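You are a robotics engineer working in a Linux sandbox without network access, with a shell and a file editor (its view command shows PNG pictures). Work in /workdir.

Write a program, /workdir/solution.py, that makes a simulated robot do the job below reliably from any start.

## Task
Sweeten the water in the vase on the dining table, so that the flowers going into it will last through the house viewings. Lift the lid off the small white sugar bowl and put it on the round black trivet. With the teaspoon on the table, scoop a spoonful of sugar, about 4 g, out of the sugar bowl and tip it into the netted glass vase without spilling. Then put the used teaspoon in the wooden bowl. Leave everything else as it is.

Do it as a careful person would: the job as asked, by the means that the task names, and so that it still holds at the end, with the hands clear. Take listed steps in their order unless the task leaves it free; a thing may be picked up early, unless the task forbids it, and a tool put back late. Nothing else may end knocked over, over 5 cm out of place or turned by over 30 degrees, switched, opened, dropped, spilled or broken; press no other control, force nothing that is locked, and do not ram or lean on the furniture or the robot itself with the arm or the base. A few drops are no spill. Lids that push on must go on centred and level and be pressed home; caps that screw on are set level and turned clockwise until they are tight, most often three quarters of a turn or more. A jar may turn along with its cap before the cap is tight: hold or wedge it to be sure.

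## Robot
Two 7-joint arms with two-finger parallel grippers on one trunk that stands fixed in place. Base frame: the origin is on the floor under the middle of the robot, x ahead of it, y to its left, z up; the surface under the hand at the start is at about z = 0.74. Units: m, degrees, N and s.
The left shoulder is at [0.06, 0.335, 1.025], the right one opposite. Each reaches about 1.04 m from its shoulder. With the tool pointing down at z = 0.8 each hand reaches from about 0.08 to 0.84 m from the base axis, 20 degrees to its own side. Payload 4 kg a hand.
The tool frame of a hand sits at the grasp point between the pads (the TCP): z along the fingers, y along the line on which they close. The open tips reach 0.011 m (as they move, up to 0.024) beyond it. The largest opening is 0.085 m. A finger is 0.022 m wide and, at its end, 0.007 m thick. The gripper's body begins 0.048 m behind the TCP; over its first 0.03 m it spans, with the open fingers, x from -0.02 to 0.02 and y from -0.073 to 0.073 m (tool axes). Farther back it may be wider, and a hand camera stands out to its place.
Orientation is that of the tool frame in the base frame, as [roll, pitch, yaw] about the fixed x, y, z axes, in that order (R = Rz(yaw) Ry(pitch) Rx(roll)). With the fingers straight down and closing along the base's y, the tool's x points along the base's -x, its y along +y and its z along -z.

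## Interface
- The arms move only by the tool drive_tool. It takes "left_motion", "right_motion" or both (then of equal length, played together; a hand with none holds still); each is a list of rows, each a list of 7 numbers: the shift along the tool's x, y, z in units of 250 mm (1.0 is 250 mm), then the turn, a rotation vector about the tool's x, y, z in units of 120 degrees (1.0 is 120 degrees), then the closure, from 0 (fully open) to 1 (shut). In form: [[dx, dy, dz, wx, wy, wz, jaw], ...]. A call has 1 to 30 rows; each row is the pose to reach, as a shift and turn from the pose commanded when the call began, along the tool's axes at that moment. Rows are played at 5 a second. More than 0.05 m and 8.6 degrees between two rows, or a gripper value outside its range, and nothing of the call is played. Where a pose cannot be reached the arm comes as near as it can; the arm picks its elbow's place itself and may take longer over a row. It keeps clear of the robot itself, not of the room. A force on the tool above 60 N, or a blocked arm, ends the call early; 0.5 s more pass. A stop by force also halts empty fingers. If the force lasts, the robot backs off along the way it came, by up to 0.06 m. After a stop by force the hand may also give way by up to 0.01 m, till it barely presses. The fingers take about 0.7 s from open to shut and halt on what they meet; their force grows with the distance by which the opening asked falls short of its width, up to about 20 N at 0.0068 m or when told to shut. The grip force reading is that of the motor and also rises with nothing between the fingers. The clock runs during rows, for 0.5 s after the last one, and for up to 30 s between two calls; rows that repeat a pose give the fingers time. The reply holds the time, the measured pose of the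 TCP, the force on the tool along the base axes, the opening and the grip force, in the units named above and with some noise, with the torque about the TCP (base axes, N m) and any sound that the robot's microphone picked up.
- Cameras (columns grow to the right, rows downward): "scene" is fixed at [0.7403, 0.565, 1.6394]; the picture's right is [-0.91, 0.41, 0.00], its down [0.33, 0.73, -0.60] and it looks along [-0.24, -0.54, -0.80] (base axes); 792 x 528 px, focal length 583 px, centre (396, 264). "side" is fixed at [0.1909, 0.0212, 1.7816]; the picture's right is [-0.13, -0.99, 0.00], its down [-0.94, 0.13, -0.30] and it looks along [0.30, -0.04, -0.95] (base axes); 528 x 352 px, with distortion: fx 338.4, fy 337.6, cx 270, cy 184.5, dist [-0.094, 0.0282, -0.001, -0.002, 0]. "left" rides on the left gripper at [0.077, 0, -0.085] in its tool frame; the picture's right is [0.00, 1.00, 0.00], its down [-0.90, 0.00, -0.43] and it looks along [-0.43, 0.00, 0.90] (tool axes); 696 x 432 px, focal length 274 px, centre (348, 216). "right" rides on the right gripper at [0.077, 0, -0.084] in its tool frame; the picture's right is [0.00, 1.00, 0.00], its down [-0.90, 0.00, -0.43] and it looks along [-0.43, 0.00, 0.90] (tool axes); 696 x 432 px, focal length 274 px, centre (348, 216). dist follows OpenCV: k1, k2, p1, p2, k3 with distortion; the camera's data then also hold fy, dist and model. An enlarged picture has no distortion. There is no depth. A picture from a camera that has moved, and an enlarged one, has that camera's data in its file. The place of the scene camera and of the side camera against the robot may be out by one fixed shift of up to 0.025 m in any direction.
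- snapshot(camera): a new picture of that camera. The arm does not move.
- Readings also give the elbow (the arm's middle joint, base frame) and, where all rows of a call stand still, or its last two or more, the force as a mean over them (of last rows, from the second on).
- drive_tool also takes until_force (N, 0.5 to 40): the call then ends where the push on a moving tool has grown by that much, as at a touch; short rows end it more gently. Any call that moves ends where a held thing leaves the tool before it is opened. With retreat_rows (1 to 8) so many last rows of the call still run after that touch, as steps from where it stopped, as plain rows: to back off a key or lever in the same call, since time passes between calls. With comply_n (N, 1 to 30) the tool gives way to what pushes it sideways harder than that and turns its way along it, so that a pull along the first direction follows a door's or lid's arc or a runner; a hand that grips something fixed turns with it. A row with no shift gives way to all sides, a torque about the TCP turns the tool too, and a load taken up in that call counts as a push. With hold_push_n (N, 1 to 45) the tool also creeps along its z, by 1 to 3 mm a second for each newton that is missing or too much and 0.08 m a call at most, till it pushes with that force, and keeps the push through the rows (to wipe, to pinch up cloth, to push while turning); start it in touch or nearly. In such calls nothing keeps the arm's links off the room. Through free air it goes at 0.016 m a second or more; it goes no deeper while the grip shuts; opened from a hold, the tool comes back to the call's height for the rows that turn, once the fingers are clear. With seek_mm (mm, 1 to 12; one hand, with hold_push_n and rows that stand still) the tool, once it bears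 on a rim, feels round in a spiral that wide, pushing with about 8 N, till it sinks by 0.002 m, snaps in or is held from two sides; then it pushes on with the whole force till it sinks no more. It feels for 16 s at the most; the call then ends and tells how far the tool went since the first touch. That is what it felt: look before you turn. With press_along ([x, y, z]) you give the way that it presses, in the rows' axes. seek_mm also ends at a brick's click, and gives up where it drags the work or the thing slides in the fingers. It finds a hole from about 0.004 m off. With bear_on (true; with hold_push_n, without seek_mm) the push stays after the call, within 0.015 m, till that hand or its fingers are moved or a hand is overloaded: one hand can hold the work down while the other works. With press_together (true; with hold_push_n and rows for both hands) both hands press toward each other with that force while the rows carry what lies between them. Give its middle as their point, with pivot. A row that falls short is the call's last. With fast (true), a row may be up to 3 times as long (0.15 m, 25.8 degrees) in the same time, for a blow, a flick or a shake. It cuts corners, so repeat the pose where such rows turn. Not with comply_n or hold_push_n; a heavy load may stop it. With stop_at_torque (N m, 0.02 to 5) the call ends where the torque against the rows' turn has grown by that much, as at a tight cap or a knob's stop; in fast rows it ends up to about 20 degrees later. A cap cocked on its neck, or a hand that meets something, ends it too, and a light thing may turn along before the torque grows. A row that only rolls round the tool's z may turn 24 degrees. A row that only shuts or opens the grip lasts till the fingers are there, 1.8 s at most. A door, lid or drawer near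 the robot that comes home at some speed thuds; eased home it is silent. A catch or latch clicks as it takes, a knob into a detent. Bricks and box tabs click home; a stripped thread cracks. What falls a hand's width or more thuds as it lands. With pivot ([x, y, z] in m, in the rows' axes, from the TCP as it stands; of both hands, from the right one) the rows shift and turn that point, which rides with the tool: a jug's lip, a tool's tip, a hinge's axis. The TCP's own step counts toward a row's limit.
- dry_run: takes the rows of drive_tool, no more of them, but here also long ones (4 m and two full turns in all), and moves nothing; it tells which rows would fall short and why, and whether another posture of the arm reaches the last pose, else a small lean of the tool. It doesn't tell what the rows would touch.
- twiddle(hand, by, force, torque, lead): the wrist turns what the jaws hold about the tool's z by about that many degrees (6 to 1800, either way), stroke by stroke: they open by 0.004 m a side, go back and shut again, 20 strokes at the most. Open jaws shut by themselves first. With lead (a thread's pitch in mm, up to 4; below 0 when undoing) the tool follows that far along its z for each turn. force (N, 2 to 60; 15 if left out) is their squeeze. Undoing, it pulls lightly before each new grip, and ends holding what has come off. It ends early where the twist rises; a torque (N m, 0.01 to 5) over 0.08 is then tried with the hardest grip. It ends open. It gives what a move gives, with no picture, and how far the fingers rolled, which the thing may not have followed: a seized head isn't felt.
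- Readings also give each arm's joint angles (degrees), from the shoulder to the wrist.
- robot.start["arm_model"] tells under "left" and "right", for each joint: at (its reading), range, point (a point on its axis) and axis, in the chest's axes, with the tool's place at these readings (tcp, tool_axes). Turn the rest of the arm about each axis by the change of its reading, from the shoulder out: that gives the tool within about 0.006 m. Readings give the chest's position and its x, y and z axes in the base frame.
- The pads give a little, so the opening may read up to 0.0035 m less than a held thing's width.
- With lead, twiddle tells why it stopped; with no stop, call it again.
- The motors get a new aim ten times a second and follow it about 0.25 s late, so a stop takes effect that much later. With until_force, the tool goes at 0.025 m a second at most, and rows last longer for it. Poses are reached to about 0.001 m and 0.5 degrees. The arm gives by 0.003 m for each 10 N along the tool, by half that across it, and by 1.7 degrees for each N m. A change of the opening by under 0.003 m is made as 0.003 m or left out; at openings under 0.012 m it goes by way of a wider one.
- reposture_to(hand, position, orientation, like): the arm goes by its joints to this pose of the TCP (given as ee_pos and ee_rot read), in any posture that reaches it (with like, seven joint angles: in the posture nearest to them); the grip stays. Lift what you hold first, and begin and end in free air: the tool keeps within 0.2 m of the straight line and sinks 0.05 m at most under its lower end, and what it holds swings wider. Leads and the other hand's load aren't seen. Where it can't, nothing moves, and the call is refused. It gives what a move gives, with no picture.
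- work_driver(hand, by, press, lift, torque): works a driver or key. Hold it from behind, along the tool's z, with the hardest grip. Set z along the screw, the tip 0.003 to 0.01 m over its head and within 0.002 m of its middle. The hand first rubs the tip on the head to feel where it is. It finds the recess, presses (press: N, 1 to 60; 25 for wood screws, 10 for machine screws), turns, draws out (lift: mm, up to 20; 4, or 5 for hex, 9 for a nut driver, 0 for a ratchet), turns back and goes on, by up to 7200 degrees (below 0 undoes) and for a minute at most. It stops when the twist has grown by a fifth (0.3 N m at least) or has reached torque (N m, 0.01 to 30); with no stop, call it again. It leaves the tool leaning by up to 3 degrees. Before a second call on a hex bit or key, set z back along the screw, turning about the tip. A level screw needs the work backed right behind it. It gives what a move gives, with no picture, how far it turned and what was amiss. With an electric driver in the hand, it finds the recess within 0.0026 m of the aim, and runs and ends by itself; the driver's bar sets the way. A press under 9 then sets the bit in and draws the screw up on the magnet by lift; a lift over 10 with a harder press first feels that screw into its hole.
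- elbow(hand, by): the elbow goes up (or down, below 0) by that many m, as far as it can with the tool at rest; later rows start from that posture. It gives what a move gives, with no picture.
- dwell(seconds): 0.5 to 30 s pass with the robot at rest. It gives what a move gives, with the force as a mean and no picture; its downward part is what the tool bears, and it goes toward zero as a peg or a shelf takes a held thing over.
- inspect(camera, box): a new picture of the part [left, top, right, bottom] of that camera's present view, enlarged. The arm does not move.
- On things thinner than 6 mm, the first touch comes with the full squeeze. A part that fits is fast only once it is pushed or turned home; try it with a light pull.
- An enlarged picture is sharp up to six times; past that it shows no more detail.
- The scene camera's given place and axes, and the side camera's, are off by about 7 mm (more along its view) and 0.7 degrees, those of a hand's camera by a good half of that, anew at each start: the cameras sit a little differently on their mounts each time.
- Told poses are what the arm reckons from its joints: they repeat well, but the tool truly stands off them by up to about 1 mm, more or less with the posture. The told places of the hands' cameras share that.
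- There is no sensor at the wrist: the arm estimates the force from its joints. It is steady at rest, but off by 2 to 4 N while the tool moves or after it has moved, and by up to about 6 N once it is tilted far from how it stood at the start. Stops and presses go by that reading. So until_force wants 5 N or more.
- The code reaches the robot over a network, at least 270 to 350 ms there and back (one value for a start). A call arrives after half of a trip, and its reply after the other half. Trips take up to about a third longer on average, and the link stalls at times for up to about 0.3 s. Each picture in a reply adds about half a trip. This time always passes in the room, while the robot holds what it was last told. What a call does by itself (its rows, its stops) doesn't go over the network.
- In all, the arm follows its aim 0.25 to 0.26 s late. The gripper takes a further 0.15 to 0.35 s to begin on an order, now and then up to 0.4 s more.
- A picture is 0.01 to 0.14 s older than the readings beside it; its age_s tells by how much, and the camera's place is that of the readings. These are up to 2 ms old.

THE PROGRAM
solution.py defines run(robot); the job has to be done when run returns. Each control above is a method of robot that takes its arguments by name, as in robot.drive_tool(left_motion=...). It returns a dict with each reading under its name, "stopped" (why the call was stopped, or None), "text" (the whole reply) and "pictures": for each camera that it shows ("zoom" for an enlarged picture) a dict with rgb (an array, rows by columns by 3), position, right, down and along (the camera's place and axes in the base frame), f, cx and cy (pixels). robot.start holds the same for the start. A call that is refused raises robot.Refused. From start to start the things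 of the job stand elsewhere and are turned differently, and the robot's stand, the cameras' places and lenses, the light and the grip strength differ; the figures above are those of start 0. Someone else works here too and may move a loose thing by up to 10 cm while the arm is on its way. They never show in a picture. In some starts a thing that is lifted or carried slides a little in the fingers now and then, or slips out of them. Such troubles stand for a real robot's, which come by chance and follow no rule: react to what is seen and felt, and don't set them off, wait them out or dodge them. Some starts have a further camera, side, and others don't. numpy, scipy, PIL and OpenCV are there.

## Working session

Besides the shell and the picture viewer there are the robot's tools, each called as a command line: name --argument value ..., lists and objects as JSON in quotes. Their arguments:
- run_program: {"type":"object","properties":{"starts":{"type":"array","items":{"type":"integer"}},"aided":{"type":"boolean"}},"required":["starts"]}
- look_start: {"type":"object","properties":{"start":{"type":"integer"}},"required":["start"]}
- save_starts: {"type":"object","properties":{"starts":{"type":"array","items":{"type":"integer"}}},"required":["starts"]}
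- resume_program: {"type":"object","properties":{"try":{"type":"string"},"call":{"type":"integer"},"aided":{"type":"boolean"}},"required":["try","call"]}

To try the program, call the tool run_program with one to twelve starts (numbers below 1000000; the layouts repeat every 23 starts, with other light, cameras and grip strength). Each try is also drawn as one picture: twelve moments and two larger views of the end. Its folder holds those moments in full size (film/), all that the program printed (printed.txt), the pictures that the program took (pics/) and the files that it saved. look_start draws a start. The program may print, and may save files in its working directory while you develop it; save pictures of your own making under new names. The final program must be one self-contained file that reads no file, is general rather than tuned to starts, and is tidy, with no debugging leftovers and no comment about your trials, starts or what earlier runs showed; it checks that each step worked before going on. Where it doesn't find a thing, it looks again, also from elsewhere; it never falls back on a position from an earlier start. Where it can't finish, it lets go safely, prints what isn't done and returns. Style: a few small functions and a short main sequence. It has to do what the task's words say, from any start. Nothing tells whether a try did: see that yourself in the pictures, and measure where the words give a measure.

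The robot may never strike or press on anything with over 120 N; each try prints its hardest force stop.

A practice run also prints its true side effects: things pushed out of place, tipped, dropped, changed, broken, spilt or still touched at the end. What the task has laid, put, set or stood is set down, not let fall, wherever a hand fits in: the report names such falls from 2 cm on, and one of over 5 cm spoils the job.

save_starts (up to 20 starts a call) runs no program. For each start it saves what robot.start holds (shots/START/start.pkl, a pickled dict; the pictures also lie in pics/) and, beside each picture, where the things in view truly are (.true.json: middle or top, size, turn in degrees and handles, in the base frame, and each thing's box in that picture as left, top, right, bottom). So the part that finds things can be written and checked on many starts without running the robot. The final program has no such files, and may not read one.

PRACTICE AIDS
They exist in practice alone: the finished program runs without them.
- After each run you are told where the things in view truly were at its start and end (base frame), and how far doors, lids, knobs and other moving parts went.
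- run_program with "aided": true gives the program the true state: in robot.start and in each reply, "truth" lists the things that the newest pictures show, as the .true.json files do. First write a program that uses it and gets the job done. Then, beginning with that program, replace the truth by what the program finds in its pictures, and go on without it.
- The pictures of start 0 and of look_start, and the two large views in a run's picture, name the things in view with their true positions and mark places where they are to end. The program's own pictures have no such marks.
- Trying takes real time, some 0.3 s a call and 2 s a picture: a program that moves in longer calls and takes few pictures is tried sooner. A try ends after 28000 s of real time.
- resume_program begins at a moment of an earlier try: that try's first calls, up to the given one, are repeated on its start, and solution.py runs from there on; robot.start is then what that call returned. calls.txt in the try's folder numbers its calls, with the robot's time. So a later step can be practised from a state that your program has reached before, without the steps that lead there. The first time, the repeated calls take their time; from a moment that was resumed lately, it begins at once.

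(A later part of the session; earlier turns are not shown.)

```bash
cd /workdir && cat mk.sh && cat src/a_geo.py
```

```text
#!/bin/bash
cd /workdir
case "$1" in
stub) cat src/a_geo.py dev/stub.py src/c_steps.py > solution.py;;
log) cat src/a_geo.py src/b_vis.py src/c_steps.py dev/log.py > solution.py;;
*) cat src/a_geo.py src/b_vis.py src/c_steps.py > solution.py;;
esac
python3 -m py_compile solution.py && wc -l solution.py
"""Put the sugar bowl's lid on the trivet, tip a spoonful of sugar into the vase,
and lay the teaspoon in the wooden bowl. Units are metres and degrees; poses are 4x4 matrices."""
from collections import namedtuple
from itertools import permutations

import cv2
import numpy as np
from numpy.linalg import inv, norm
from scipy.ndimage import map_coordinates
from scipy.optimize import differential_evolution, least_squares
from scipy.spatial.transform import Rotation

TABLE, FREE_AIR = 0.740, 1.1
EASY = .7  # an ease that needs no bettering
SHOULDER = {"left": np.array([0.06, 0.335, 1.025]), "right": np.array([0.06, -0.335, 1.025])}
UPPER_ARM, FOREARM, WRIST_TO_TCP = 0.4208, 0.3143, 0.3095
# Each joint's distance from the one before, the axis that it turns about (1 is y, 2 is z), and its usable range.
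LENGTHS, AXES = (0, 0, 0, UPPER_ARM, 0, FOREARM, WRIST_TO_TCP), (2, 1, 2, 1, 2, 1, 2)
LOWEST, HIGHEST = np.array([(-175, -100, -175, 5, -175, -117, -175), (175, 100, 175, 145, 175, 117, 175)])
JOINT_SIGNS = {"left": np.array([-1, 1, 1, 1, 1, 1, 1]), "right": np.array([1, 1, -1, 1, -1, 1, -1])}
# Balls that cover the hand and its camera: x, y, z in the tool frame, radius.
HAND = [(0, 0, .01, .015), (0, 0, -.03, .035), (0, 0, -.08, .055), (0, 0, -.15, .045),
        (0, 0, -.23, .05), (0, 0, -.31, .055), (.08, 0, -.1, .04)]
# The robot's own pole and arm bases as upright cylinders: x, y, top, radius.
TRUNK = [(0, 0, 2, .1), (.06, .335, 1.1, .1), (.06, -.335, 1.1, .1)]
# Radius and height of the round things. A thing's place is the middle of its foot.
SIZE = {"lid": (.039, .036), "sugar bowl": (.045, .065), "trivet": (.09, .018),
        "vase": (.066, .198), "wooden bowl": (.087, .113)}

# A way to do a step: the hand's route, from these joint angles to those at the end, and the gripped thing's path.
Option = namedtuple("Option", "ease path route joints end")


class Trouble(Exception):
    """A step went otherwise than planned."""


def frame(at=(0, 0, 0), yaw=0, pitch=0, roll=0):
    pose = np.eye(4)
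    pose[:3, :3] = Rotation.from_euler("ZYX", [yaw, pitch, roll], degrees=True).as_matrix()
    pose[:3, 3] = at
    return pose


def tool(at, heading, lean):
    """The hand leaning from straight down toward a heading, its camera ahead and on top."""
    return frame(at, heading, -lean, 180)


def raised(pose, by):
    pose = pose.copy()
    pose[2, 3] += by
    return pose


# The spoon's frame lies under its middle on the table, x toward its tip.
TIP, HOLLOW = frame((.07, 0, .009)), frame((.047, 0, .009))
# The tool's pose in the frames of the lid and of the spoon. The shut pads' lower corner bears the handle.
KNOB_GRIP = tool((0, 0, .032), 0, 30) @ frame((0, 0, -.017))
UPRIGHT_GRIP = tool((0, 0, .026), 0, 0)
HANDLE_GRIP = tool((-.029, 0, .0006), 0, 60) @ frame((.011, 0, -.0238))


def at_least(pose, height):
    return raised(pose, max(0, height - pose[2, 3]))


def bearing(vector):
    return np.degrees(np.arctan2(vector[1], vector[0]))


def apart(one, other):
    return norm(one[:2, 3] - other[:2, 3])


def to_pose(six):
    """A shift and rotation vector, or rows of them, as poses."""
    pose = np.zeros(six.shape[:-1] + (4, 4))
    pose[..., :3, :3] = Rotation.from_rotvec(six[..., 3:], degrees=True).as_matrix()
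    pose[..., :3, 3], pose[..., 3, 3] = six[..., :3], 1
    return pose


def offset(start, end):
    """Shift and rotation vector from one pose to another, in the first one's axes."""
    change = inv(start) @ end
    return np.hstack([change[..., :3, 3], Rotation.from_matrix(change[..., :3, :3]).as_rotvec(degrees=True)])


def steps(start, end, step, turn):
    """How many steps of this length and angle lie between two poses."""
    leg = offset(start, end)
    return max(norm(leg[..., :3], axis=-1).max() / step, norm(leg[..., 3:], axis=-1).max() / turn)


def between(poses, step=.04, turn=8):
    """Straight legs through the poses, cut into short steps."""
    path = []
    for start, end in zip(poses, poses[1:]):
        leg, count = offset(start, end), int(steps(start, end, step, turn)) + 1
        path += [start @ to_pose(leg * (k + 1) / count) for k in range(count)]


def gaps(poses, grip, cylinders):
    """The gaps beside and above upright cylinders, of the hand and its load: (cylinder, ball, step, route)."""
    balls = np.array([*HAND, (*(inv(grip) @ HOLLOW)[:3, 3], .025)])
    x, y, z, _ = np.moveaxis(poses @ np.c_[balls[:, :3], np.ones(len(balls))].T, (2, 3), (0, 1))
    pairs = [(np.hypot(x - cx, y - cy) - radius, z - top) for cx, cy, top, radius in cylinders]
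    return np.swapaxes(pairs, 0, 1) - balls[:, 3, None, None]


def postures(side, pose):
    """The two sets of joint angles that reach a pose with the elbow up, the less twisted wrist first."""
    wrist = pose[:3, 3] - WRIST_TO_TCP * pose[:3, 2] - SHOULDER[side]
    cosine = (wrist @ wrist - UPPER_ARM ** 2 - FOREARM ** 2) / (2 * UPPER_ARM * FOREARM)
    elbow = np.arccos(np.clip(cosine, -1, 1))
    tilt = np.arccos(wrist[2] / norm(wrist)) - np.arctan2(FOREARM * np.sin(elbow), UPPER_ARM + FOREARM * np.cos(elbow))
    hand = inv(frame(yaw=bearing(wrist), pitch=np.degrees(tilt + elbow))) @ pose @ frame(yaw=180)
    angles = Rotation.from_matrix(hand[:3, :3]).as_euler("ZYZ", degrees=True)
    mirrored = (angles * (1, -1, 1) + (360, 180, 360)) % 360 - 180
    return [np.r_[bearing(wrist), np.degrees(tilt), 0, np.degrees(elbow), rest]
            for rest in sorted((angles, mirrored), key=lambda a: abs(a[0]) + abs(a[2]) / 2)]


def rehearse(side, joints, goals):
    """The joint angles with which the arm would follow each of many routes, turning its joints as little as it can."""
    for goal in goals @ frame(yaw=180):
        links = [frame(SHOULDER[side])]
        for length, axis, angles in zip(LENGTHS, AXES, joints.T):
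            links.append(links[-1] @ to_pose(np.outer(angles, np.eye(6)[3 + axis]) + length * np.eye(6)[2]))
        seen = inv(links[-1]) @ links[1:]
        axes = seen[range(7), :, :3, AXES]
        effect = np.dstack([np.cross(seen[..., :3, 3], axes), .3 * axes]).swapaxes(0, 1)
        error = offset(links[-1], goal) * np.repeat([np.degrees(1), .3], 3)
        joints = joints + (effect @ np.linalg.solve(effect.swapaxes(1, 2) @ effect + 1e-4 * np.eye(6), error[..., None]))[..., 0]
        yield joints


def joint_room(side, joints, goals):
    """For each route, how far the joints keep from their limits, less what a slight tilt of the tool
    would change, and their angles at the end."""
    one, other = (np.array([*rehearse(side, joints, goals @ frame(pitch=tilt, roll=tilt))]) for tilt in (1.5, -1.5))
    middle = (one + other) / 2
    return (np.minimum(middle - LOWEST, HIGHEST - middle) - abs(one - other)).min((0, 2)), middle[-1]


def ways(side, start, joints, goal, may_swing):
    """Routes to a pose with the joint angles that they start from: straight legs with the hand
    turned aside half way, or down from the end of a swing."""
    halfway = start @ to_pose(offset(start, goal) / 2)
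    for twist in (0, 60, -60, 180):
        middle = frame(yaw=twist) @ halfway
        middle[:3, 3] = halfway[:3, 3]
        yield joints, [start, start, middle, goal]
    if may_swing:
        above = at_least(goal, FREE_AIR)
        for angles in postures(side, above):
            yield angles, [above] * 4


class Arm:
    def __init__(self, robot, side):
        self.robot, self.side, self.jaw = robot, side, 0.0
        self.held = None  # name of what the fingers hold
        self.grip = np.eye(4)  # the tool's pose in the frame of what it holds, or is about to
        self.origin = None  # the tool's pose where it took hold
        self.correction = np.eye(4)  # how the hand's camera sits off its told mount
        self.read(robot.start)
        self.aim = self.ahead(frame((.6, self.pose[1, 3], 0)))  # bearing of this arm's part of the table

    def read(self, reply):
        self.pose = frame(reply[self.side + "_ee_pos"], *reply[self.side + "_ee_rot"][::-1])
        self.joints = reply[self.side + "_joint angles"] * JOINT_SIGNS[self.side]
        self.opening = reply[self.side + "_opening"]

    def move(self, *poses, step=.04, turn=8, jaw=None, slack=1, **touch):
        """Go through the poses. With until_force the move ends at a touch; any other stop is trouble."""
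        self.jaw = self.jaw if jaw is None else jaw
        path = between([self.pose, *poses], step, turn)
        for part in np.split(path, range(30, len(path), 30)):
            rows = [[*row, self.jaw] for row in (offset(self.pose, part) / np.repeat([.25, 120], 3)).tolist()]
            reply = self.robot.drive_tool(**{self.side + "_motion": rows}, **touch)
            self.read(reply)
            if self.held and (self.opening < .0015 or "left the tool" in (reply["stopped"] or "")):
                name, self.held = self.held, None
                raise Trouble(f"the {name} slipped out")
            if reply["stopped"] and touch:
                return
            if reply["stopped"] or steps(self.pose, part[-1], .012, 4) > slack:
                raise Trouble(reply["stopped"] or "the arm fell short of its aim")

    def carry(self, *poses, **how):
        """Move the gripped thing through these poses."""
        self.move(*poses @ self.grip, **how)

    def fingers(self, jaw):
        self.move(self.pose, jaw=jaw)

    def swing(self, pose, joints=None):
        """Rise into free air and go to a pose there by the joints."""
        if self.pose[2, 3] < FREE_AIR - .01:
            self.move(at_least(self.pose, FREE_AIR), slack=10)
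        like = JOINT_SIGNS[self.side] * (postures(self.side, pose)[0] if joints is None else joints)
        turn = Rotation.from_matrix(pose[:3, :3]).as_euler("xyz", degrees=True)
        self.read(self.robot.reposture_to(hand=self.side, position=pose[:3, 3].tolist(), orientation=turn.tolist(), like=like.tolist()))

    def park(self):
        self.swing(tool((.38, 1.2 * SHOULDER[self.side][1], 1.25), 0, 30))

    def ahead(self, place):
        return bearing(place[:3, 3] - SHOULDER[self.side])

    def options(self, things, name, plan, after):
        """The paths that plan(place, heading) offers at a thing, by each way there from here or after
        another option. An ease of 1 keeps amply clear of joint limits and obstacles; 0 leaves no margin."""
        place = things[name]
        start = (after.path[-1] @ self.grip, after.end) if after else (self.pose, self.joints)
        paths, joints, routes = zip(*[(path, joints, [*route, *path @ self.grip])
                                      for aside in sorted(range(-100, 101, 10), key=abs) for path in plan(place, self.ahead(place) + aside)
                                      for joints, route in ways(self.side, *start, path[0] @ self.grip, not (after or self.held))])
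        routes = np.swapaxes(routes, 0, 1)
        posts = [(*things[other][:2, 3], things[other][2, 3] + height, radius)
                 for other, (radius, height) in SIZE.items() if other != self.held]
        # The way across is raised till it clears whatever it passes over.
        across = between(routes[1:4])
        beside, above = gaps(across, self.grip, posts)
        height = np.where(beside < .04, across[..., 2, 3] - above + .03, 0).max((0, 1, 2), initial=TABLE + .12)
        routes[1:4, :, 2, 3] = np.maximum(routes[1:4, :, 2, 3], height)
        room, ends = joint_room(self.side, np.array(joints), between(routes, .03, 5))
        others = [(x, y, top, radius) for x, y, top, radius in posts if norm(place[:2, 3] - (x, y)) > radius]
        clear = [gaps(between(part), self.grip, cylinders).max(0).min((0, 1, 2)) for part, cylinders in ((routes, TRUNK), (routes[3:], others))]
        ease = 1 - norm(np.maximum(1 - np.array([room / 30, np.min(clear, 0) / .03]), 0), axis=0)
        return [*map(Option, ease, paths, routes[:5].swapaxes(0, 1), joints, ends)]

    def easiest(self, things, stage, *later, after=None):
        """The option for a stage, a thing's name and a plan, that is easiest together with the later stages."""
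        options, tried = sorted(self.options(things, *stage, after), key=lambda option: -option.ease.round(1)), []
        for option in options:
            if len(tried) == 4 or any(other.ease > min(option.ease - .1, EASY) for other in tried):
                break
            if all(abs(option.end - other.end).max() > 30 for other in tried):
                onward = self.easiest(things, *later, after=option).ease if later else 1
                tried.append(option._replace(ease=min(option.ease, onward)))
        return max(tried, key=lambda option: option.ease)

    def travel(self, things, *stages, **how):
        """Go to the start of the easiest path for the first stage, and return that path."""
        option = self.easiest(things, *stages)
        if option.ease < -1:
            raise Trouble("out of reach: " + ", ".join(name for name, _ in stages))
        if option.joints is not self.joints:
            self.swing(option.route[0], option.joints)
        self.move(*option.route[1:], **how)
        return option.path
```

```bash
cd /workdir && cat src/b_vis.py
```

```text
def blur(image, sigma):
    return cv2.GaussianBlur(image, (0, 0), sigma)


def sample(layer, pixels):
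    return map_coordinates(layer, [pixels[..., 1], pixels[..., 0]], order=1)


def placed(pose, points):
    return points @ pose[:3, :3].T + pose[:3, 3]


def edges(image, sigma):
    """Three complex layers: the direction of any edge, as twice its normal's angle, and the ways in
    which the picture gets greyer and whiter. Their size tends to 1 where the edge is clear."""
    smooth = blur(image, sigma)
    layers = np.dstack([smooth, smooth[..., 2] / (smooth[..., 0] + smooth[..., 2] + .1)])
    slope = (cv2.Sobel(layers, -1, 1, 0) + 1j * cv2.Sobel(layers, -1, 0, 1)) * sigma
    colour, white, grey = slope[..., :3], slope[..., 2], slope[..., 3]
    direction = (colour ** 2).sum(-1) / ((abs(colour) ** 2).sum(-1) + .06)
    return np.array([direction, grey / np.hypot(abs(grey), .15), white / np.hypot(abs(white), .5)])


def outline(*lines):
    """Lines as short strokes, (stroke, end, 6). A line runs anticlockwise from above; its points
    are x, y, z and the weights of the three kinds of edge."""
    return np.concatenate([np.stack([line[:-1], line[1:]], 1) for line in lines])


def rings(*sizes):
    angle = np.linspace(0, 2 * np.pi, 61)
    return outline(*[np.c_[radius * np.cos(angle), radius * np.sin(angle), np.tile(rest, (61, 1))] for radius, *rest in sizes])


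def spoon_outline():
    """Both sides of the spoon from the handle's end to the tip, from its half width and height in mm."""
    shape = np.array([
        (-69.3, 0, 2), (-68.5, 2.7, 2), (-65, 4.1, 2.2), (-55, 4.2, 2.5), (-44, 4.2, 3.2), (-32, 3.8, 5), (-19, 3.3, 7.5),
        (-6, 2.5, 10.3), (7, 1.9, 12.9), (21, 2.1, 13.8), (24.8, 4.1, 12.4), (27.8, 7.9, 11.1), (34, 12.5, 10.1),
        (42.3, 14.5, 9.4), (52.8, 13.7, 9.4), (61, 10.7, 9.6), (66.8, 7.1, 10.1), (69.8, 3.5, 10.4), (69.3, 0, 10.4)]) / 1000
    steps = np.linspace(0, len(shape) - 1, 55)
    side = np.c_[np.transpose([np.interp(steps, range(len(shape)), values) for values in shape.T]), np.tile((1, 1, 0), (55, 1))]
    return outline(side[::-1], side * (1, -1, 1, 1, 1, 1))


# Unlike the open sugar bowl, the lid stays white inside its rim.
OUTLINE = {"lid": rings((.04, .008, 2, 0, 2), (.0335, .006, -1, 0, 2)),
           "sugar bowl": rings((.0405, .063, 1, 1, 0), (.0335, .064, 1, -.5, 0)),
           "trivet": rings((.09, .016, 1, 0, 0), (.081, .018, 1, 0, 0)),
           "vase": rings((.0405, .195, 1, 0, 0), (.0345, .197, 1, 0, 0)),
           "wooden bowl": rings((.087, .112, 1, 0, 0), (.082, .113, 1, 0, 0)),
           "spoon": spoon_outline()}
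OUTLINE["upturned spoon"] = OUTLINE["spoon"].copy()
OUTLINE["upturned spoon"][..., 2] = .0155 - OUTLINE["spoon"][..., 2] - .07 * OUTLINE["spoon"][..., 0]
# The fit that a thing has to reach among all that is on the table, and near its known place.
LEAST_FIT = {"lid": (1.2, 1.1), "sugar bowl": (.65, .55), "trivet": (.45, .22), "vase": (.55, .38), "wooden bowl": (.48, .3), "spoon": (1, .5)}


class View:
    """One picture with its camera's pose."""

    def __init__(self, picture, correction):
        self.image = picture["rgb"].astype(np.float32) / 255
        self.focal, self.centre = picture["f"], np.array([picture["cx"], picture["cy"]]) - .5
        self.told = np.eye(4)
        self.told[:3] = np.transpose([picture[key] for key in ("right", "down", "along", "position")])
        self.pose = self.told @ correction

    def pixels(self, points):
        local = (points - self.pose[:3, 3]) @ self.pose[:3, :3]
        return self.centre + self.focal * local[..., :2] / np.maximum(local[..., 2:], 1e-3)

    def on_table(self, pixels):
        rays = np.c_[(pixels - self.centre) / self.focal, np.ones(len(pixels))] @ self.pose[:3, :3].T
        return self.pose[:3, 3] + rays * (TABLE + .0015 - self.pose[2, 3]) / rays[:, 2:]

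    def patch(self, points):
        return cv2.remap(blur(self.image, .7), self.pixels(points).astype(np.float32), None, cv2.INTER_LINEAR)

    def shows(self, pixels):
        """Which pixels lie in the picture and clear of the open fingers."""
        across, down = np.moveaxis((pixels - self.centre) / self.focal, -1, 0)
        clear = (down < .1 + np.maximum(abs(across) - .6, 0) * .55) | (abs(across) < .3) & (down < .62)
        return clear & (pixels > 3).all(-1) & (pixels < np.array(self.image.shape[1::-1]) - 4).all(-1)


def calibrate(views):
    """How the camera sits off its told mount: the correction that makes the views agree on the table top."""
    grid = np.mgrid[0:696:4, 0:432:4].reshape(2, -1).T.astype(float)
    pairs = [(one, other, grid[one.shows(grid) & other.shows(other.pixels(one.on_table(grid)))])
             for one, other in permutations(views, 2)]

    def mismatch(error):
        for view in views:
            view.pose = view.told @ to_pose(error * scale)
        return np.concatenate([sample(detail[one], pixels) - sample(detail[other], other.pixels(one.on_table(pixels)))
                               for one, other, pixels in pairs] + [error * .02])

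    error, scale, detail = np.zeros(6), np.repeat([.001, .1], 3), {}
    for sigma in (5, 2.5, 1.2):
        for view in views:
            red = view.image[..., 0].astype(float)
            band = blur(red, sigma) - blur(red, 3 * sigma)
            detail[view] = band / np.sqrt(blur(band ** 2, 4 * sigma) + 4e-5)
        error = least_squares(mismatch, error, loss="cauchy", f_scale=.5, max_nfev=15).x
    mismatch(error)
    return to_pose(error * scale)


def search(views, name, near, reach, cell=.002):
    """How well a thing's outline fits the views at best, within reach (x, y) of a pose and at its height, and where."""
    strokes = OUTLINE[name]
    x, y = np.meshgrid(*[np.arange(-far - 50 * cell, far + 50 * cell, cell) for far in reach])
    plane = np.dstack([x, y, np.full_like(x, strokes[..., 2].mean())]) + near[:3, 3]
    shown = np.array([view.shows(view.pixels(plane)) for view in views])
    fields = sum(edges(view.patch(plane), 1) * mask for view, mask in zip(views, shown))
    fields = (fields / np.maximum(shown.sum(0), 1) ** .75).astype(np.complex64)

    def fit(part, yaw):
        flat = (part[..., 0] + 1j * part[..., 1]) * np.exp(1j * np.radians(yaw)) / cell
        inward = 1j * np.exp(1j * np.angle(flat[:, 1] - flat[:, 0]))
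        weights = (part[:, 0, 3:] / np.c_[inward ** 2, inward, inward]).astype(np.complex64)
        corners, total = flat.mean(1) + 50.5 + 50.5j, 0
        for stroke, kind in np.argwhere(weights):
            row, column = int(corners[stroke].imag), int(corners[stroke].real)
            total += fields[kind, row:row - 100, column:column - 100] * weights[stroke, kind]
        return total.real / len(part)

    # Each quarter of the spoon has to fit, so that no mere edge or bar passes for it.
    yaws, parts = (range(0, 360, 6), np.split(strokes, 4)) if name == "spoon" else ([0], [strokes])
    found = []
    for yaw in yaws:
        weakest = np.min([fit(part, yaw) for part in parts], 0)
        middle = plane[50:, 50:][np.unravel_index(weakest.argmax(), weakest.shape)]
        found.append((weakest.max(), frame((*middle[:2], near[2, 3]), yaw)))
    return max(found, key=lambda one: one[0])


def match(view, fields, strokes, poses):
    """How well an outline lies on a view's edges, for each of some poses."""
    ends = view.pixels(np.einsum("pij,sej->psei", poses[:, :3, :3], strokes[..., :3]) + poses[:, None, None, :3, 3])
    inward = -1j * np.exp(1j * np.angle((ends[:, :, 1] - ends[:, :, 0]) @ (1, 1j)))
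    return sum(weights * sample(field, ends.mean(2)) / inward ** power
               for field, weights, power in zip(fields, strokes[:, 0, 3:].T, (2, 1, 1)) if weights.any()).real.mean(1)


def refine(views, name, pose, slack, pivot=np.eye(4)):
    """Shift and turn a pose at a pivot on it, by the slack (mm and degrees) at most, till the outline fits best."""
    def moved(shares):
        return pose @ pivot @ inv(to_pose(shares.T * slack * np.repeat([.001, 1], 3))) @ inv(pivot)

    def misfit(shares):
        fits = [match(view, field, OUTLINE[name], moved(shares)) for view, field in zip(views, fields)]
        return .02 * (shares ** 2).sum(0) - np.mean(fits, 0)

    tries = np.random.default_rng(0).uniform(-1, 1, (150, 6))
    for sigma in (3, 1.2):
        fields = [edges(view.image, sigma * max(1, view.focal / 600)) for view in views]
        best = differential_evolution(misfit, [(-1, 1)] * 6, strategy="rand1bin", maxiter=30, tol=0, mutation=.5, recombination=.9,
                                      seed=0, polish=False, init=tries, updating="deferred", vectorized=True)
        tries = best.population
    return -best.fun, moved(best.x)


def look(arm):
    return View(arm.robot.snapshot(camera=arm.side)["pictures"][arm.side], arm.correction)


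def look_around(arm, aside):
    """Three views from high over the arm's part of the table."""
    base = frame(SHOULDER[arm.side], np.clip(arm.aim + aside, -35, 35))
    views = []
    for x, y, z, heading, lean in (.48, -.13, .11, 75, 27), (.61, 0, .16, 0, 48), (.48, .13, .11, -75, 27):
        pose = base @ tool((x, y, z), heading, lean)
        if not views:
            arm.swing(pose)
        arm.move(pose, jaw=0)
        views.append(look(arm))
    arm.park()
    return views


def note(things, name, place):
    things[name] = place
    if name == "lid" and place[2, 3] > TABLE + .05:
        things["sugar bowl"] = frame((*place[:2, 3], TABLE))


def survey(arms, things):
    """Find all things from above, and look from elsewhere for those that don't show."""
    views, missing = [], ["lid", "trivet", "vase", "wooden bowl", "spoon"]
    for aside in (0, 20, -20):
        for arm in arms:
            views += look_around(arm, aside)
            if not things and not aside:
                arm.correction = calibrate(views[-3:])
        for name in missing.copy():
            # The lid may lie on the sugar bowl, the trivet or the table.
            heights = (.058, .018, 0) if name == "lid" and "sugar bowl" in things else (.058,) if name == "lid" else (0,)
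            fit, place = max((search(views, name, frame((.7, 0, TABLE + up)), (.6, 1)) for up in heights), key=lambda one: one[0])
            if fit > LEAST_FIT[name][0]:
                note(things, name, place)
                missing.remove(name)
        if not missing:
            return
    raise Trouble("nowhere to be seen: " + ", ".join(missing))


def locate(arm, name, things):
    """True up a thing's place from where the hand is."""
    view = look(arm)
    fit, place = search([view], name, things[name], (.13, .13))
    if fit < LEAST_FIT[name][1]:
        raise Trouble(f"the {name} is not in sight")
    note(things, name, refine([view], name, place, (4, 4, 0, 0, 0, 5 if name == "spoon" else 0))[1])


def lies_upturned(arm, spoon):
    view = look(arm)
    upright, upturned = (refine([view], name, spoon, (14, 4, 0, 0, 0, 5))[0] for name in ("spoon", "upturned spoon"))
    return upturned > upright + .1


def examine_spoon(arm):
    """See how the spoon has slid in the fingers, and return the share of its bowl that looks grainy."""
    view, spoon = look(arm), arm.pose @ inv(HANDLE_GRIP)
    middle = view.pixels(placed(spoon, np.array([.03, 0, .003])))
    box = np.r_[middle - (96, 60), middle + (96, 60)].astype(int).tolist()
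    close = View(arm.robot.inspect(camera=arm.side, box=box)["pictures"]["zoom"], arm.correction)
    fit, spoon = refine([view, close], "spoon", spoon, (24, 2, 1, 2, 25, .7), pivot=frame((-.025, 0, .005), 0, -11))
    if fit < .4:
        raise Trouble("the spoon sits askew in the fingers")
    arm.grip = inv(spoon) @ arm.pose
    x, y = np.mgrid[-1:1:140j, -1:1:100j]
    grey = close.patch(placed(spoon @ HOLLOW, np.dstack([.022 * x, .014 * y, 0 * x]))).mean(2)
    slope = np.tensordot((1, 1j), np.gradient(blur(grey, .7)), 1)
    streaks = np.hypot(blur((slope ** 2).real, 5), blur((slope ** 2).imag, 5))
    grain = np.sqrt(abs(blur(abs(slope) ** 2, 5) - streaks) / 2) / blur(grey, 5)
    return (grain[x ** 2 + y ** 2 < .8] > .035).mean()
```

```bash
cd /workdir && cat src/c_steps.py
```

```text
def spoon_at(place, heading, ahead, up, pitch, roll=0, point=TIP):
    """The spoon's pose with one of its points ahead of and above a place."""
    return place @ frame(yaw=heading) @ frame((ahead, 0, up), 0, pitch, roll) @ inv(point)


def from_above(place, heading):
    down = frame(place[:3, 3], heading)
    yield [raised(down, .045), down]


def as_it_lies(place, heading):
    return from_above(place, bearing(place[:3, 0]))


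def onto_trivet(trivet, heading):
    return from_above(raised(trivet, SIZE["trivet"][1]), heading)


def overturning(place, heading):
    """End over end, till the spoon leans on its tip."""
    keys = [(.07, .06, 0), (.03, .04, 45), (-.02, .03, 90), (-.07, .02, 125), (-.07, .006, 125)]
    yield [spoon_at(place, heading, *key) for key in keys]


def scooping(bowl, heading):
    """Down to the floor, along it and up the far wall; then a tilt back settles the heap over the bowl."""
    keys = [(.055, .11, 25), (.015, .08, 40), (.004, .05, 50), (-.001, .025, 59), (-.001, .0095, 62), (.012, .0095, 54),
            (.022, .0105, 47), (.03, .017, 39), (.034, .025, 32), (.035, .035, 25), (.034, .045, 18), (.031, .057, 9),
            (.027, .07, 1), (.023, .1, -5), (.023, .11, -15), (.023, .12, -5)]
    yield [spoon_at(bowl, heading, *key) for key in keys]


def returning(bowl, heading):
    yield [spoon_at(bowl, heading, *key) for key in ((.023, .12, -5), (.023, .08, 0), (.005, .05, 55), (.005, .1, 50))]


def pouring(vase, heading):
    """Over the mouth, a roll to either side, and back."""
    keys = [(-.03, .24, -5, 0), (0, .22, -4, 0), (0, .215, 10, 40), (0, .215, 20, 60), (0, .215, 25, 100), (0, .215, 10, 40)]
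    for way in (1, -1):
        yield [spoon_at(vase, heading, ahead, up, pitch, way * roll, HOLLOW) for ahead, up, pitch, roll in keys + keys[:1]]


def laying(bowl, heading):
    yield [spoon_at(bowl, heading, .038, up, 38) for up in (.13, .018)]


SCOOP, POUR, LAY = ("sugar bowl", scooping), ("vase", pouring), ("wooden bowl", laying)


def best_arm(arms, things, grip, *stages):
    """The arm that gets through the stages more easily, between equals the nearer one, and its first option."""
    found = []
    for arm in sorted(arms, key=lambda arm: sum(norm(things[name][:3, 3] - SHOULDER[arm.side]) for name, _ in stages)):
        arm.grip = grip
        found.append((arm, arm.easiest(things, *stages)))
        if found[-1][1].ease > EASY:
            break
    return max(found, key=lambda one: one[1].ease)


def approach(arm, things, *stages, **how):
    """Hover at the start of the first stage's path until its thing is seen to lie where the path
    expects it. Return the path, trued up."""
    name = stages[0][0]
    for _ in range(4):
        place = things[name]
        path = arm.travel(things, *stages, **how)
        locate(arm, name, things)
        if steps(place, things[name], .012, 10) < 1:
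            return things[name] @ inv(place) @ path
    raise Trouble(f"the {name} keeps moving")


def close_on(arm, name, least, most):
    arm.fingers(1)
    if not least < arm.opening < most:
        raise Trouble(f"the fingers missed the {name}")
    arm.held, arm.origin = name, arm.pose


def release(arm, jaw):
    arm.held = None
    arm.fingers(jaw)
    arm.move(raised(arm.pose, .05), step=.015)


def move_lid(arms, things):
    stages = ("lid", from_above), ("trivet", onto_trivet)
    arm, _ = best_arm(arms, things, KNOB_GRIP, *stages)
    _, down = approach(arm, things, *stages, jaw=.45)
    arm.carry(down, until_force=10)
    close_on(arm, "lid", .014, .026)
    arm.carry(raised(down, .03), step=.01)
    _, down = approach(arm, things, stages[1])
    arm.carry(raised(down, .015), step=.015)
    arm.carry(raised(down, -.006), step=.003, until_force=6)
    release(arm, .45)
    things["lid"] = frame(down[:3, 3])
    locate(arm, "lid", things)
    if apart(things["lid"], things["trivet"]) > .04:
        raise Trouble("the lid is not on the trivet")
    arm.park()


def room_to_turn(things):
    """The spoon's place, moved out of the way of the other things."""
    place = things["spoon"].copy()
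    for name, (radius, _) in 3 * list(SIZE.items()):
        away = place[:2, 3] - things[name][:2, 3]
        place[:2, 3] += away * max(0, (radius + .1) / norm(away) - 1)
    return place


def turn_spoon(arms, things, goal):
    """Bring the spoon, barely lifted, to another place and turn it there."""
    def turning(spoon, ahead):
        for flip in (0, 180):
            yaws = [(bearing(pose[:3, 0]) + flip - ahead + 180) % 360 - 180 + ahead for pose in (spoon, goal)]
            path = [frame(spoon[:3, 3], yaws[0]), *(frame(goal[:3, 3], yaw) for yaw in np.linspace(*yaws, 4))]
            yield [raised(path[0], .054), *(raised(pose, .004) for pose in path)]

    arm, _ = best_arm(arms, things, UPRIGHT_GRIP, ("spoon", turning))
    _, *path = approach(arm, things, ("spoon", turning), jaw=.3)
    arm.carry(raised(path[0], .012), jaw=.7, step=.015)
    arm.carry(raised(path[0], -.004), until_force=10)
    close_on(arm, "spoon", .003, .011)
    arm.carry(*path, raised(path[-1], -.004), step=.02)
    things["spoon"] = goal
    release(arm, .7)
    arm.park()


def take_spoon(arms, things, *later):
    """Take the spoon by its handle, with the arm that suits the later stages, and return that arm."""
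    arm, option = best_arm(arms, things, HANDLE_GRIP, ("spoon", as_it_lies), *later)
    if option.ease < .5:
        other, turned = best_arm(arms, {**things, "spoon": room_to_turn(things)}, HANDLE_GRIP, ("spoon", from_above), *later)
        if turned.ease > option.ease + .1:
            turn_spoon(arms, things, turned.path[1])
            arm, other.grip = other, HANDLE_GRIP
    _, spoon = approach(arm, things, ("spoon", as_it_lies), *later, jaw=.3)
    upturned = lies_upturned(arm, spoon)
    # Pressing the handle's flat end onto the table lays the spoon level.
    press = spoon @ frame((-.026, 0, .0016))
    arm.carry(raised(press, .04), jaw=1)
    arm.carry(raised(press, .007), step=.015)
    arm.carry(raised(press, -.004), step=.0015, until_force=5)
    arm.carry(raised(press, .008))
    arm.carry(raised(spoon, .012), jaw=.72)
    arm.carry(spoon, step=.005)
    close_on(arm, "spoon", .006, .011)
    arm.carry(raised(spoon, .03), step=.01)
    if upturned:
        arm.carry(*arm.travel(things, ("spoon", overturning)), step=.015)
        release(arm, .6)
        raise Trouble("the spoon lay upside down and had to be turned over")
    examine_spoon(arm)
    return arm


def scoop(arm, things):
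    path = approach(arm, things, SCOOP, POUR, LAY)
    examine_spoon(arm)
    if norm(offset(HANDLE_GRIP, arm.grip)[:3]) > .02:
        raise Trouble("the spoon has slid too far to reach the sugar")
    arm.carry(path[1], step=.015, turn=6)
    arm.held = "spoonful"
    arm.carry(*path[2:-3], step=.007, turn=4.5)
    arm.carry(*path[-3:], step=.012, turn=4)
    if examine_spoon(arm) < .85:
        raise Trouble("the spoon came up short")
    arm.carry(path[-1], turn=4)


def pour(arm, things):
    path = approach(arm, things, POUR, LAY, step=.02, turn=4)
    if examine_spoon(arm) < .7:
        raise Trouble("the sugar was lost on the way")
    things["sugar"] = things["vase"]
    for _ in range(3):
        arm.carry(*path[1:-2], path[-3], step=.012, turn=6)
        arm.carry(*path[-2:], step=.02)
        if examine_spoon(arm) < .6:
            arm.held = "spoon"
            return
    raise Trouble("the sugar stays on the spoon")


def sweeten(arms, things):
    if "sugar" in things:
        print("Not certain: that all of the sugar went into the vase; no more is added")
        return
    arm = take_spoon(arms, things, SCOOP, POUR, LAY)
    scoop(arm, things)
    pour(arm, things)


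def put_away(arms, things):
    arm = next((arm for arm in arms if arm.held), None) or take_spoon(arms, things, LAY)
    _, down = approach(arm, things, LAY)
    examine_spoon(arm)
    arm.carry(down, step=.015)
    release(arm, .75)
    arm.move(raised(arm.pose, .06), jaw=.3)
    fit, _ = refine([look(arm)], "spoon", down, (20, 20, 15, 0, 15, 30))
    if fit < .55:
        raise Trouble("the spoon is not seen in the wooden bowl")
    arm.park()


def let_go(arm, things):
    """Return any sugar to its bowl, set down what the hand holds where it came from, and get clear."""
    if arm.held == "spoonful":
        arm.move(raised(arm.pose, .05), step=.01)
        arm.carry(*approach(arm, things, ("sugar bowl", returning), step=.02, turn=4), step=.012, turn=6)
        arm.held = "spoon"
    if arm.held:
        arm.grip = inv(things[arm.held]) @ arm.origin
        arm.carry(arm.travel(things, (arm.held, from_above))[1], step=.005, until_force=8)
    if arm.jaw > .45:
        release(arm, .45)
    arm.park()


def succeeds(robot, *actions):
    try:
        for action, *arguments in actions:
            action(*arguments)
        return True
    except (Trouble, robot.Refused) as trouble:
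        print("Trouble:", trouble)
        return False


def run(robot):
    arms, things = [Arm(robot, side) for side in SHOULDER], {}
    jobs = [(move_lid, "put the lid on the trivet"), (sweeten, "tip a spoonful of sugar into the vase"),
             (put_away, "lay the spoon in the wooden bowl")]
    for _ in range(8):
        cleared = all([succeeds(robot, (let_go, arm, things)) for arm in arms])
        if cleared and succeeds(robot, (survey, arms, things)):
            while jobs and succeeds(robot, (jobs[0][0], arms, things)):
                del jobs[0]
        if not jobs:
            return
    for arm in arms:
        succeeds(robot, (let_go, arm, things))
    print("Not done:", "; ".join(what for _, what in jobs))
```

```bash
cd /workdir && ls runs | tail -20 && cat runs/043_start2/log.txt | cut -c1-220 | head -80; cat dev/inject_mat.py; cat dev/t_spoon.py
```

```text
036_start2
037_start2
038_start2
039_start2
040_start2
041_start0
041_start12
041_start18
041_start22
041_start6
041_start9
042_start15
042_start2
042_start22
042_start7
043_start15
043_start16
043_start2
043_start7
043_start9
  calib [ 3.5  2.7 -4.5 -0.3  1.  -2.2]
  calib [ 5.4  0.  -5.   1.7 -0.8  1.2]
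  seek lid z0.798 1.37 [0.632, -0.05] 0 err 2
  seek trivet z0.740 0.78 [0.62, 0.222] 0 err 2
  seek vase z0.740 0.94 [0.894, -0.1] 0 err 1
  seek wooden bowl z0.740 0.81 [0.328, 0.048] 0 err 5
  seek spoon z0.740 1.14 [0.372, -0.424] -108 err 3
  79 right spoon 1.38/1.67 [0.372, -0.421] hd -108 ease 0.42 err [ 0.3 -0.5  0.3]
Trouble: the arm fell short of its aim
Trouble: the arm fell short of its aim
Trouble: the arm fell short of its aim
Trouble: the arm fell short of its aim
Trouble: the arm fell short of its aim
Trouble: the arm fell short of its aim
Trouble: the arm fell short of its aim
Trouble: the arm fell short of its aim
Trouble: the arm fell short of its aim
Not done: put the lid on the trivet; tip a spoonful of sugar into the vase; lay the spoon in the wooden bowl
end 174.1 [(5, 'right', 6, 155), (1.0981, 'right', 155)]

def move_lid(arms, things):
    if "x" in things: return
    things["x"] = 1
    c = things["lid"][:3, 3]; mat = np.array([c[0] - .269, c[1] + .084]); s = things["spoon"]
    best = max(([x, y] for x in mat[0] + np.linspace(0, .13, 8) for y in mat[1] + np.linspace(-.21, .15, 19)),
               key=lambda p: min(norm(things["wooden bowl"][:2, 3] - p) - .2, 0) * 9 - norm(mat + (.08, -.17) - p))
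    goal = frame((*best, TABLE + .002), bearing(s[:3, 0]))
    arm = arms[1]; arm.grip = UPRIGHT_GRIP
    def plan(sp, h):
        for f in (0, 180): yield [raised(sp @ frame(yaw=f), .054), sp @ frame(yaw=f)]
    _, p = approach(arm, things, ("spoon", plan), jaw=.3)
    arm.carry(raised(p, .016), jaw=.7); arm.carry(p, until_force=10); close_on(arm, "spoon", .003, .011)
    g = frame(goal[:3, 3], bearing(p[:3, 0])); arm.carry(raised(p, .14), raised(g, .14), raised(g, .01), g); release(arm, .7)
    arm.park()
    for a in arms: look_around(a, 0)
    things["spoon"] = goal; arm.grip = HANDLE_GRIP
    for plan in (as_it_lies,):
        arm.travel(things, ("spoon", plan), jaw=.3); name = "spoon"; locate2(arm, name)
    arm.grip = UPRIGHT_GRIP; arm.travel(things, ("spoon", from_above)); locate2(arm, name)
def locate2(arm, name): look(arm)
def sweeten(*a): pass
def put_away(*a): pass
exec(open('/workdir/dev/vt.py').read())
import multiprocessing as mp
def layers(image):
    smooth=blur(image,1); r,g,b=np.moveaxis(smooth,-1,0)
    S=lambda L:(cv2.Sobel(L,-1,1,0)+1j*cv2.Sobel(L,-1,0,1))
    N=lambda z,k:z/np.hypot(abs(z),k)
    c=S(smooth); grey=S(b/(r+b+.1)); g0=S((b+.02)/(r+b+.04))
    return np.array([(c**2).sum(-1)/((abs(c)**2).sum(-1)+.06),N(grey,.15),N(c[...,2],.5),N(c[...,2],.15),N(g0,.06),N(S(b-.85*g),.06),N(S(b-.85*g),.15)])
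W=np.array(eval(sys.argv[1]),np.float32)
def job(a):
    run,lo,hi=a; vs=views(run,'survey')[lo:hi]; S=true(vs[-1].d,'spoon'); cell=.002
    strokes=OUTLINE['spoon']; x,y=np.meshgrid(*[np.arange(-far-50*cell,far+50*cell,cell) for far in (.6,1)])
    plane=np.dstack([x,y,np.full_like(x,strokes[...,2].mean())])+(.7,0,TABLE)
    shown=np.array([v.shows(v.pixels(plane)) for v in vs]); F=sum(layers(v.patch(plane))*m for v,m in zip(vs,shown))/np.maximum(shown.sum(0),1)**.75
    D=F[0].astype(np.complex64); G=np.tensordot(W[:,1:],F[1:],1).astype(np.complex64)
    Dr,Di,Gr,Gi=(np.ascontiguousarray(a) for a in (D.real,D.imag,G.real,G.imag))
    near=norm(plane[50:-50,50:-50,:2]-S[:2,3],axis=-1); T=np.full(len(W),-9.); Fa=T.copy(); TY=T.copy(); where=np.zeros((len(W),2))
    for yaw in range(0,360,6):
        P=[]
        for part in np.split(strokes,4):
            flat=(part[...,0]+1j*part[...,1])*np.exp(1j*np.radians(yaw))/cell; inw=(1j*np.exp(1j*np.angle(flat[:,1]-flat[:,0]))).astype(np.complex64); c=flat.mean(1)+50.5+50.5j
            d=np.zeros(near.shape,np.float32); g=np.zeros((len(W),)+near.shape,np.float32)
            for k in range(len(part)):
                r_,c_=int(c[k].imag),int(c[k].real); w=np.s_[r_:r_-100,c_:c_-100]; i2=inw[k]**2
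                cv2.scaleAdd(Dr[w],float(i2.real),d,d); cv2.scaleAdd(Di[w],float(i2.imag),d,d)
                for j in range(len(W)): cv2.scaleAdd(Gr[j][w],float(inw[k].real),g[j],g[j]); cv2.scaleAdd(Gi[j][w],float(inw[k].imag),g[j],g[j])
            P.append((W[:,0,None,None]*d+g)/len(part))
        M=np.min(P,0); right=abs((yaw-bearing(S[:3,0])+180)%360-180)<15
        if right: T=np.maximum(T,M[:,near<.012].max(1))
        else: TY=np.maximum(TY,M[:,near<.012].max(1))
        M[:,near<.07]=-9; m=M.reshape(len(W),-1); b=m.max(1)>Fa; Fa=np.maximum(Fa,m.max(1)); where[b]=plane[50:-50,50:-50,:2].reshape(-1,2)[m.argmax(1)][b]
    return T,Fa,TY,where
if __name__=='__main__':
    J=[(r,6,12) for r in runs('043_*')+['042_start22']]+[('042_start22',6,24),('043_start9',12,30)]+[(r,0,6) for r in ['043_start2','043_start7','043_start15','033_start1','031_start6','031_start13']]
    with mp.Pool(2) as p:
        for a,(T,F,TY,wh) in zip(J,p.map(job,J,1)): print(a[0][2:].replace('_start','/').ljust(5),str(a[2]-a[1]).ljust(2),' | '.join(f'{t:.2f} {f:.2f} {y:.1f}' for t,f,y in zip(T,F,TY)))
```

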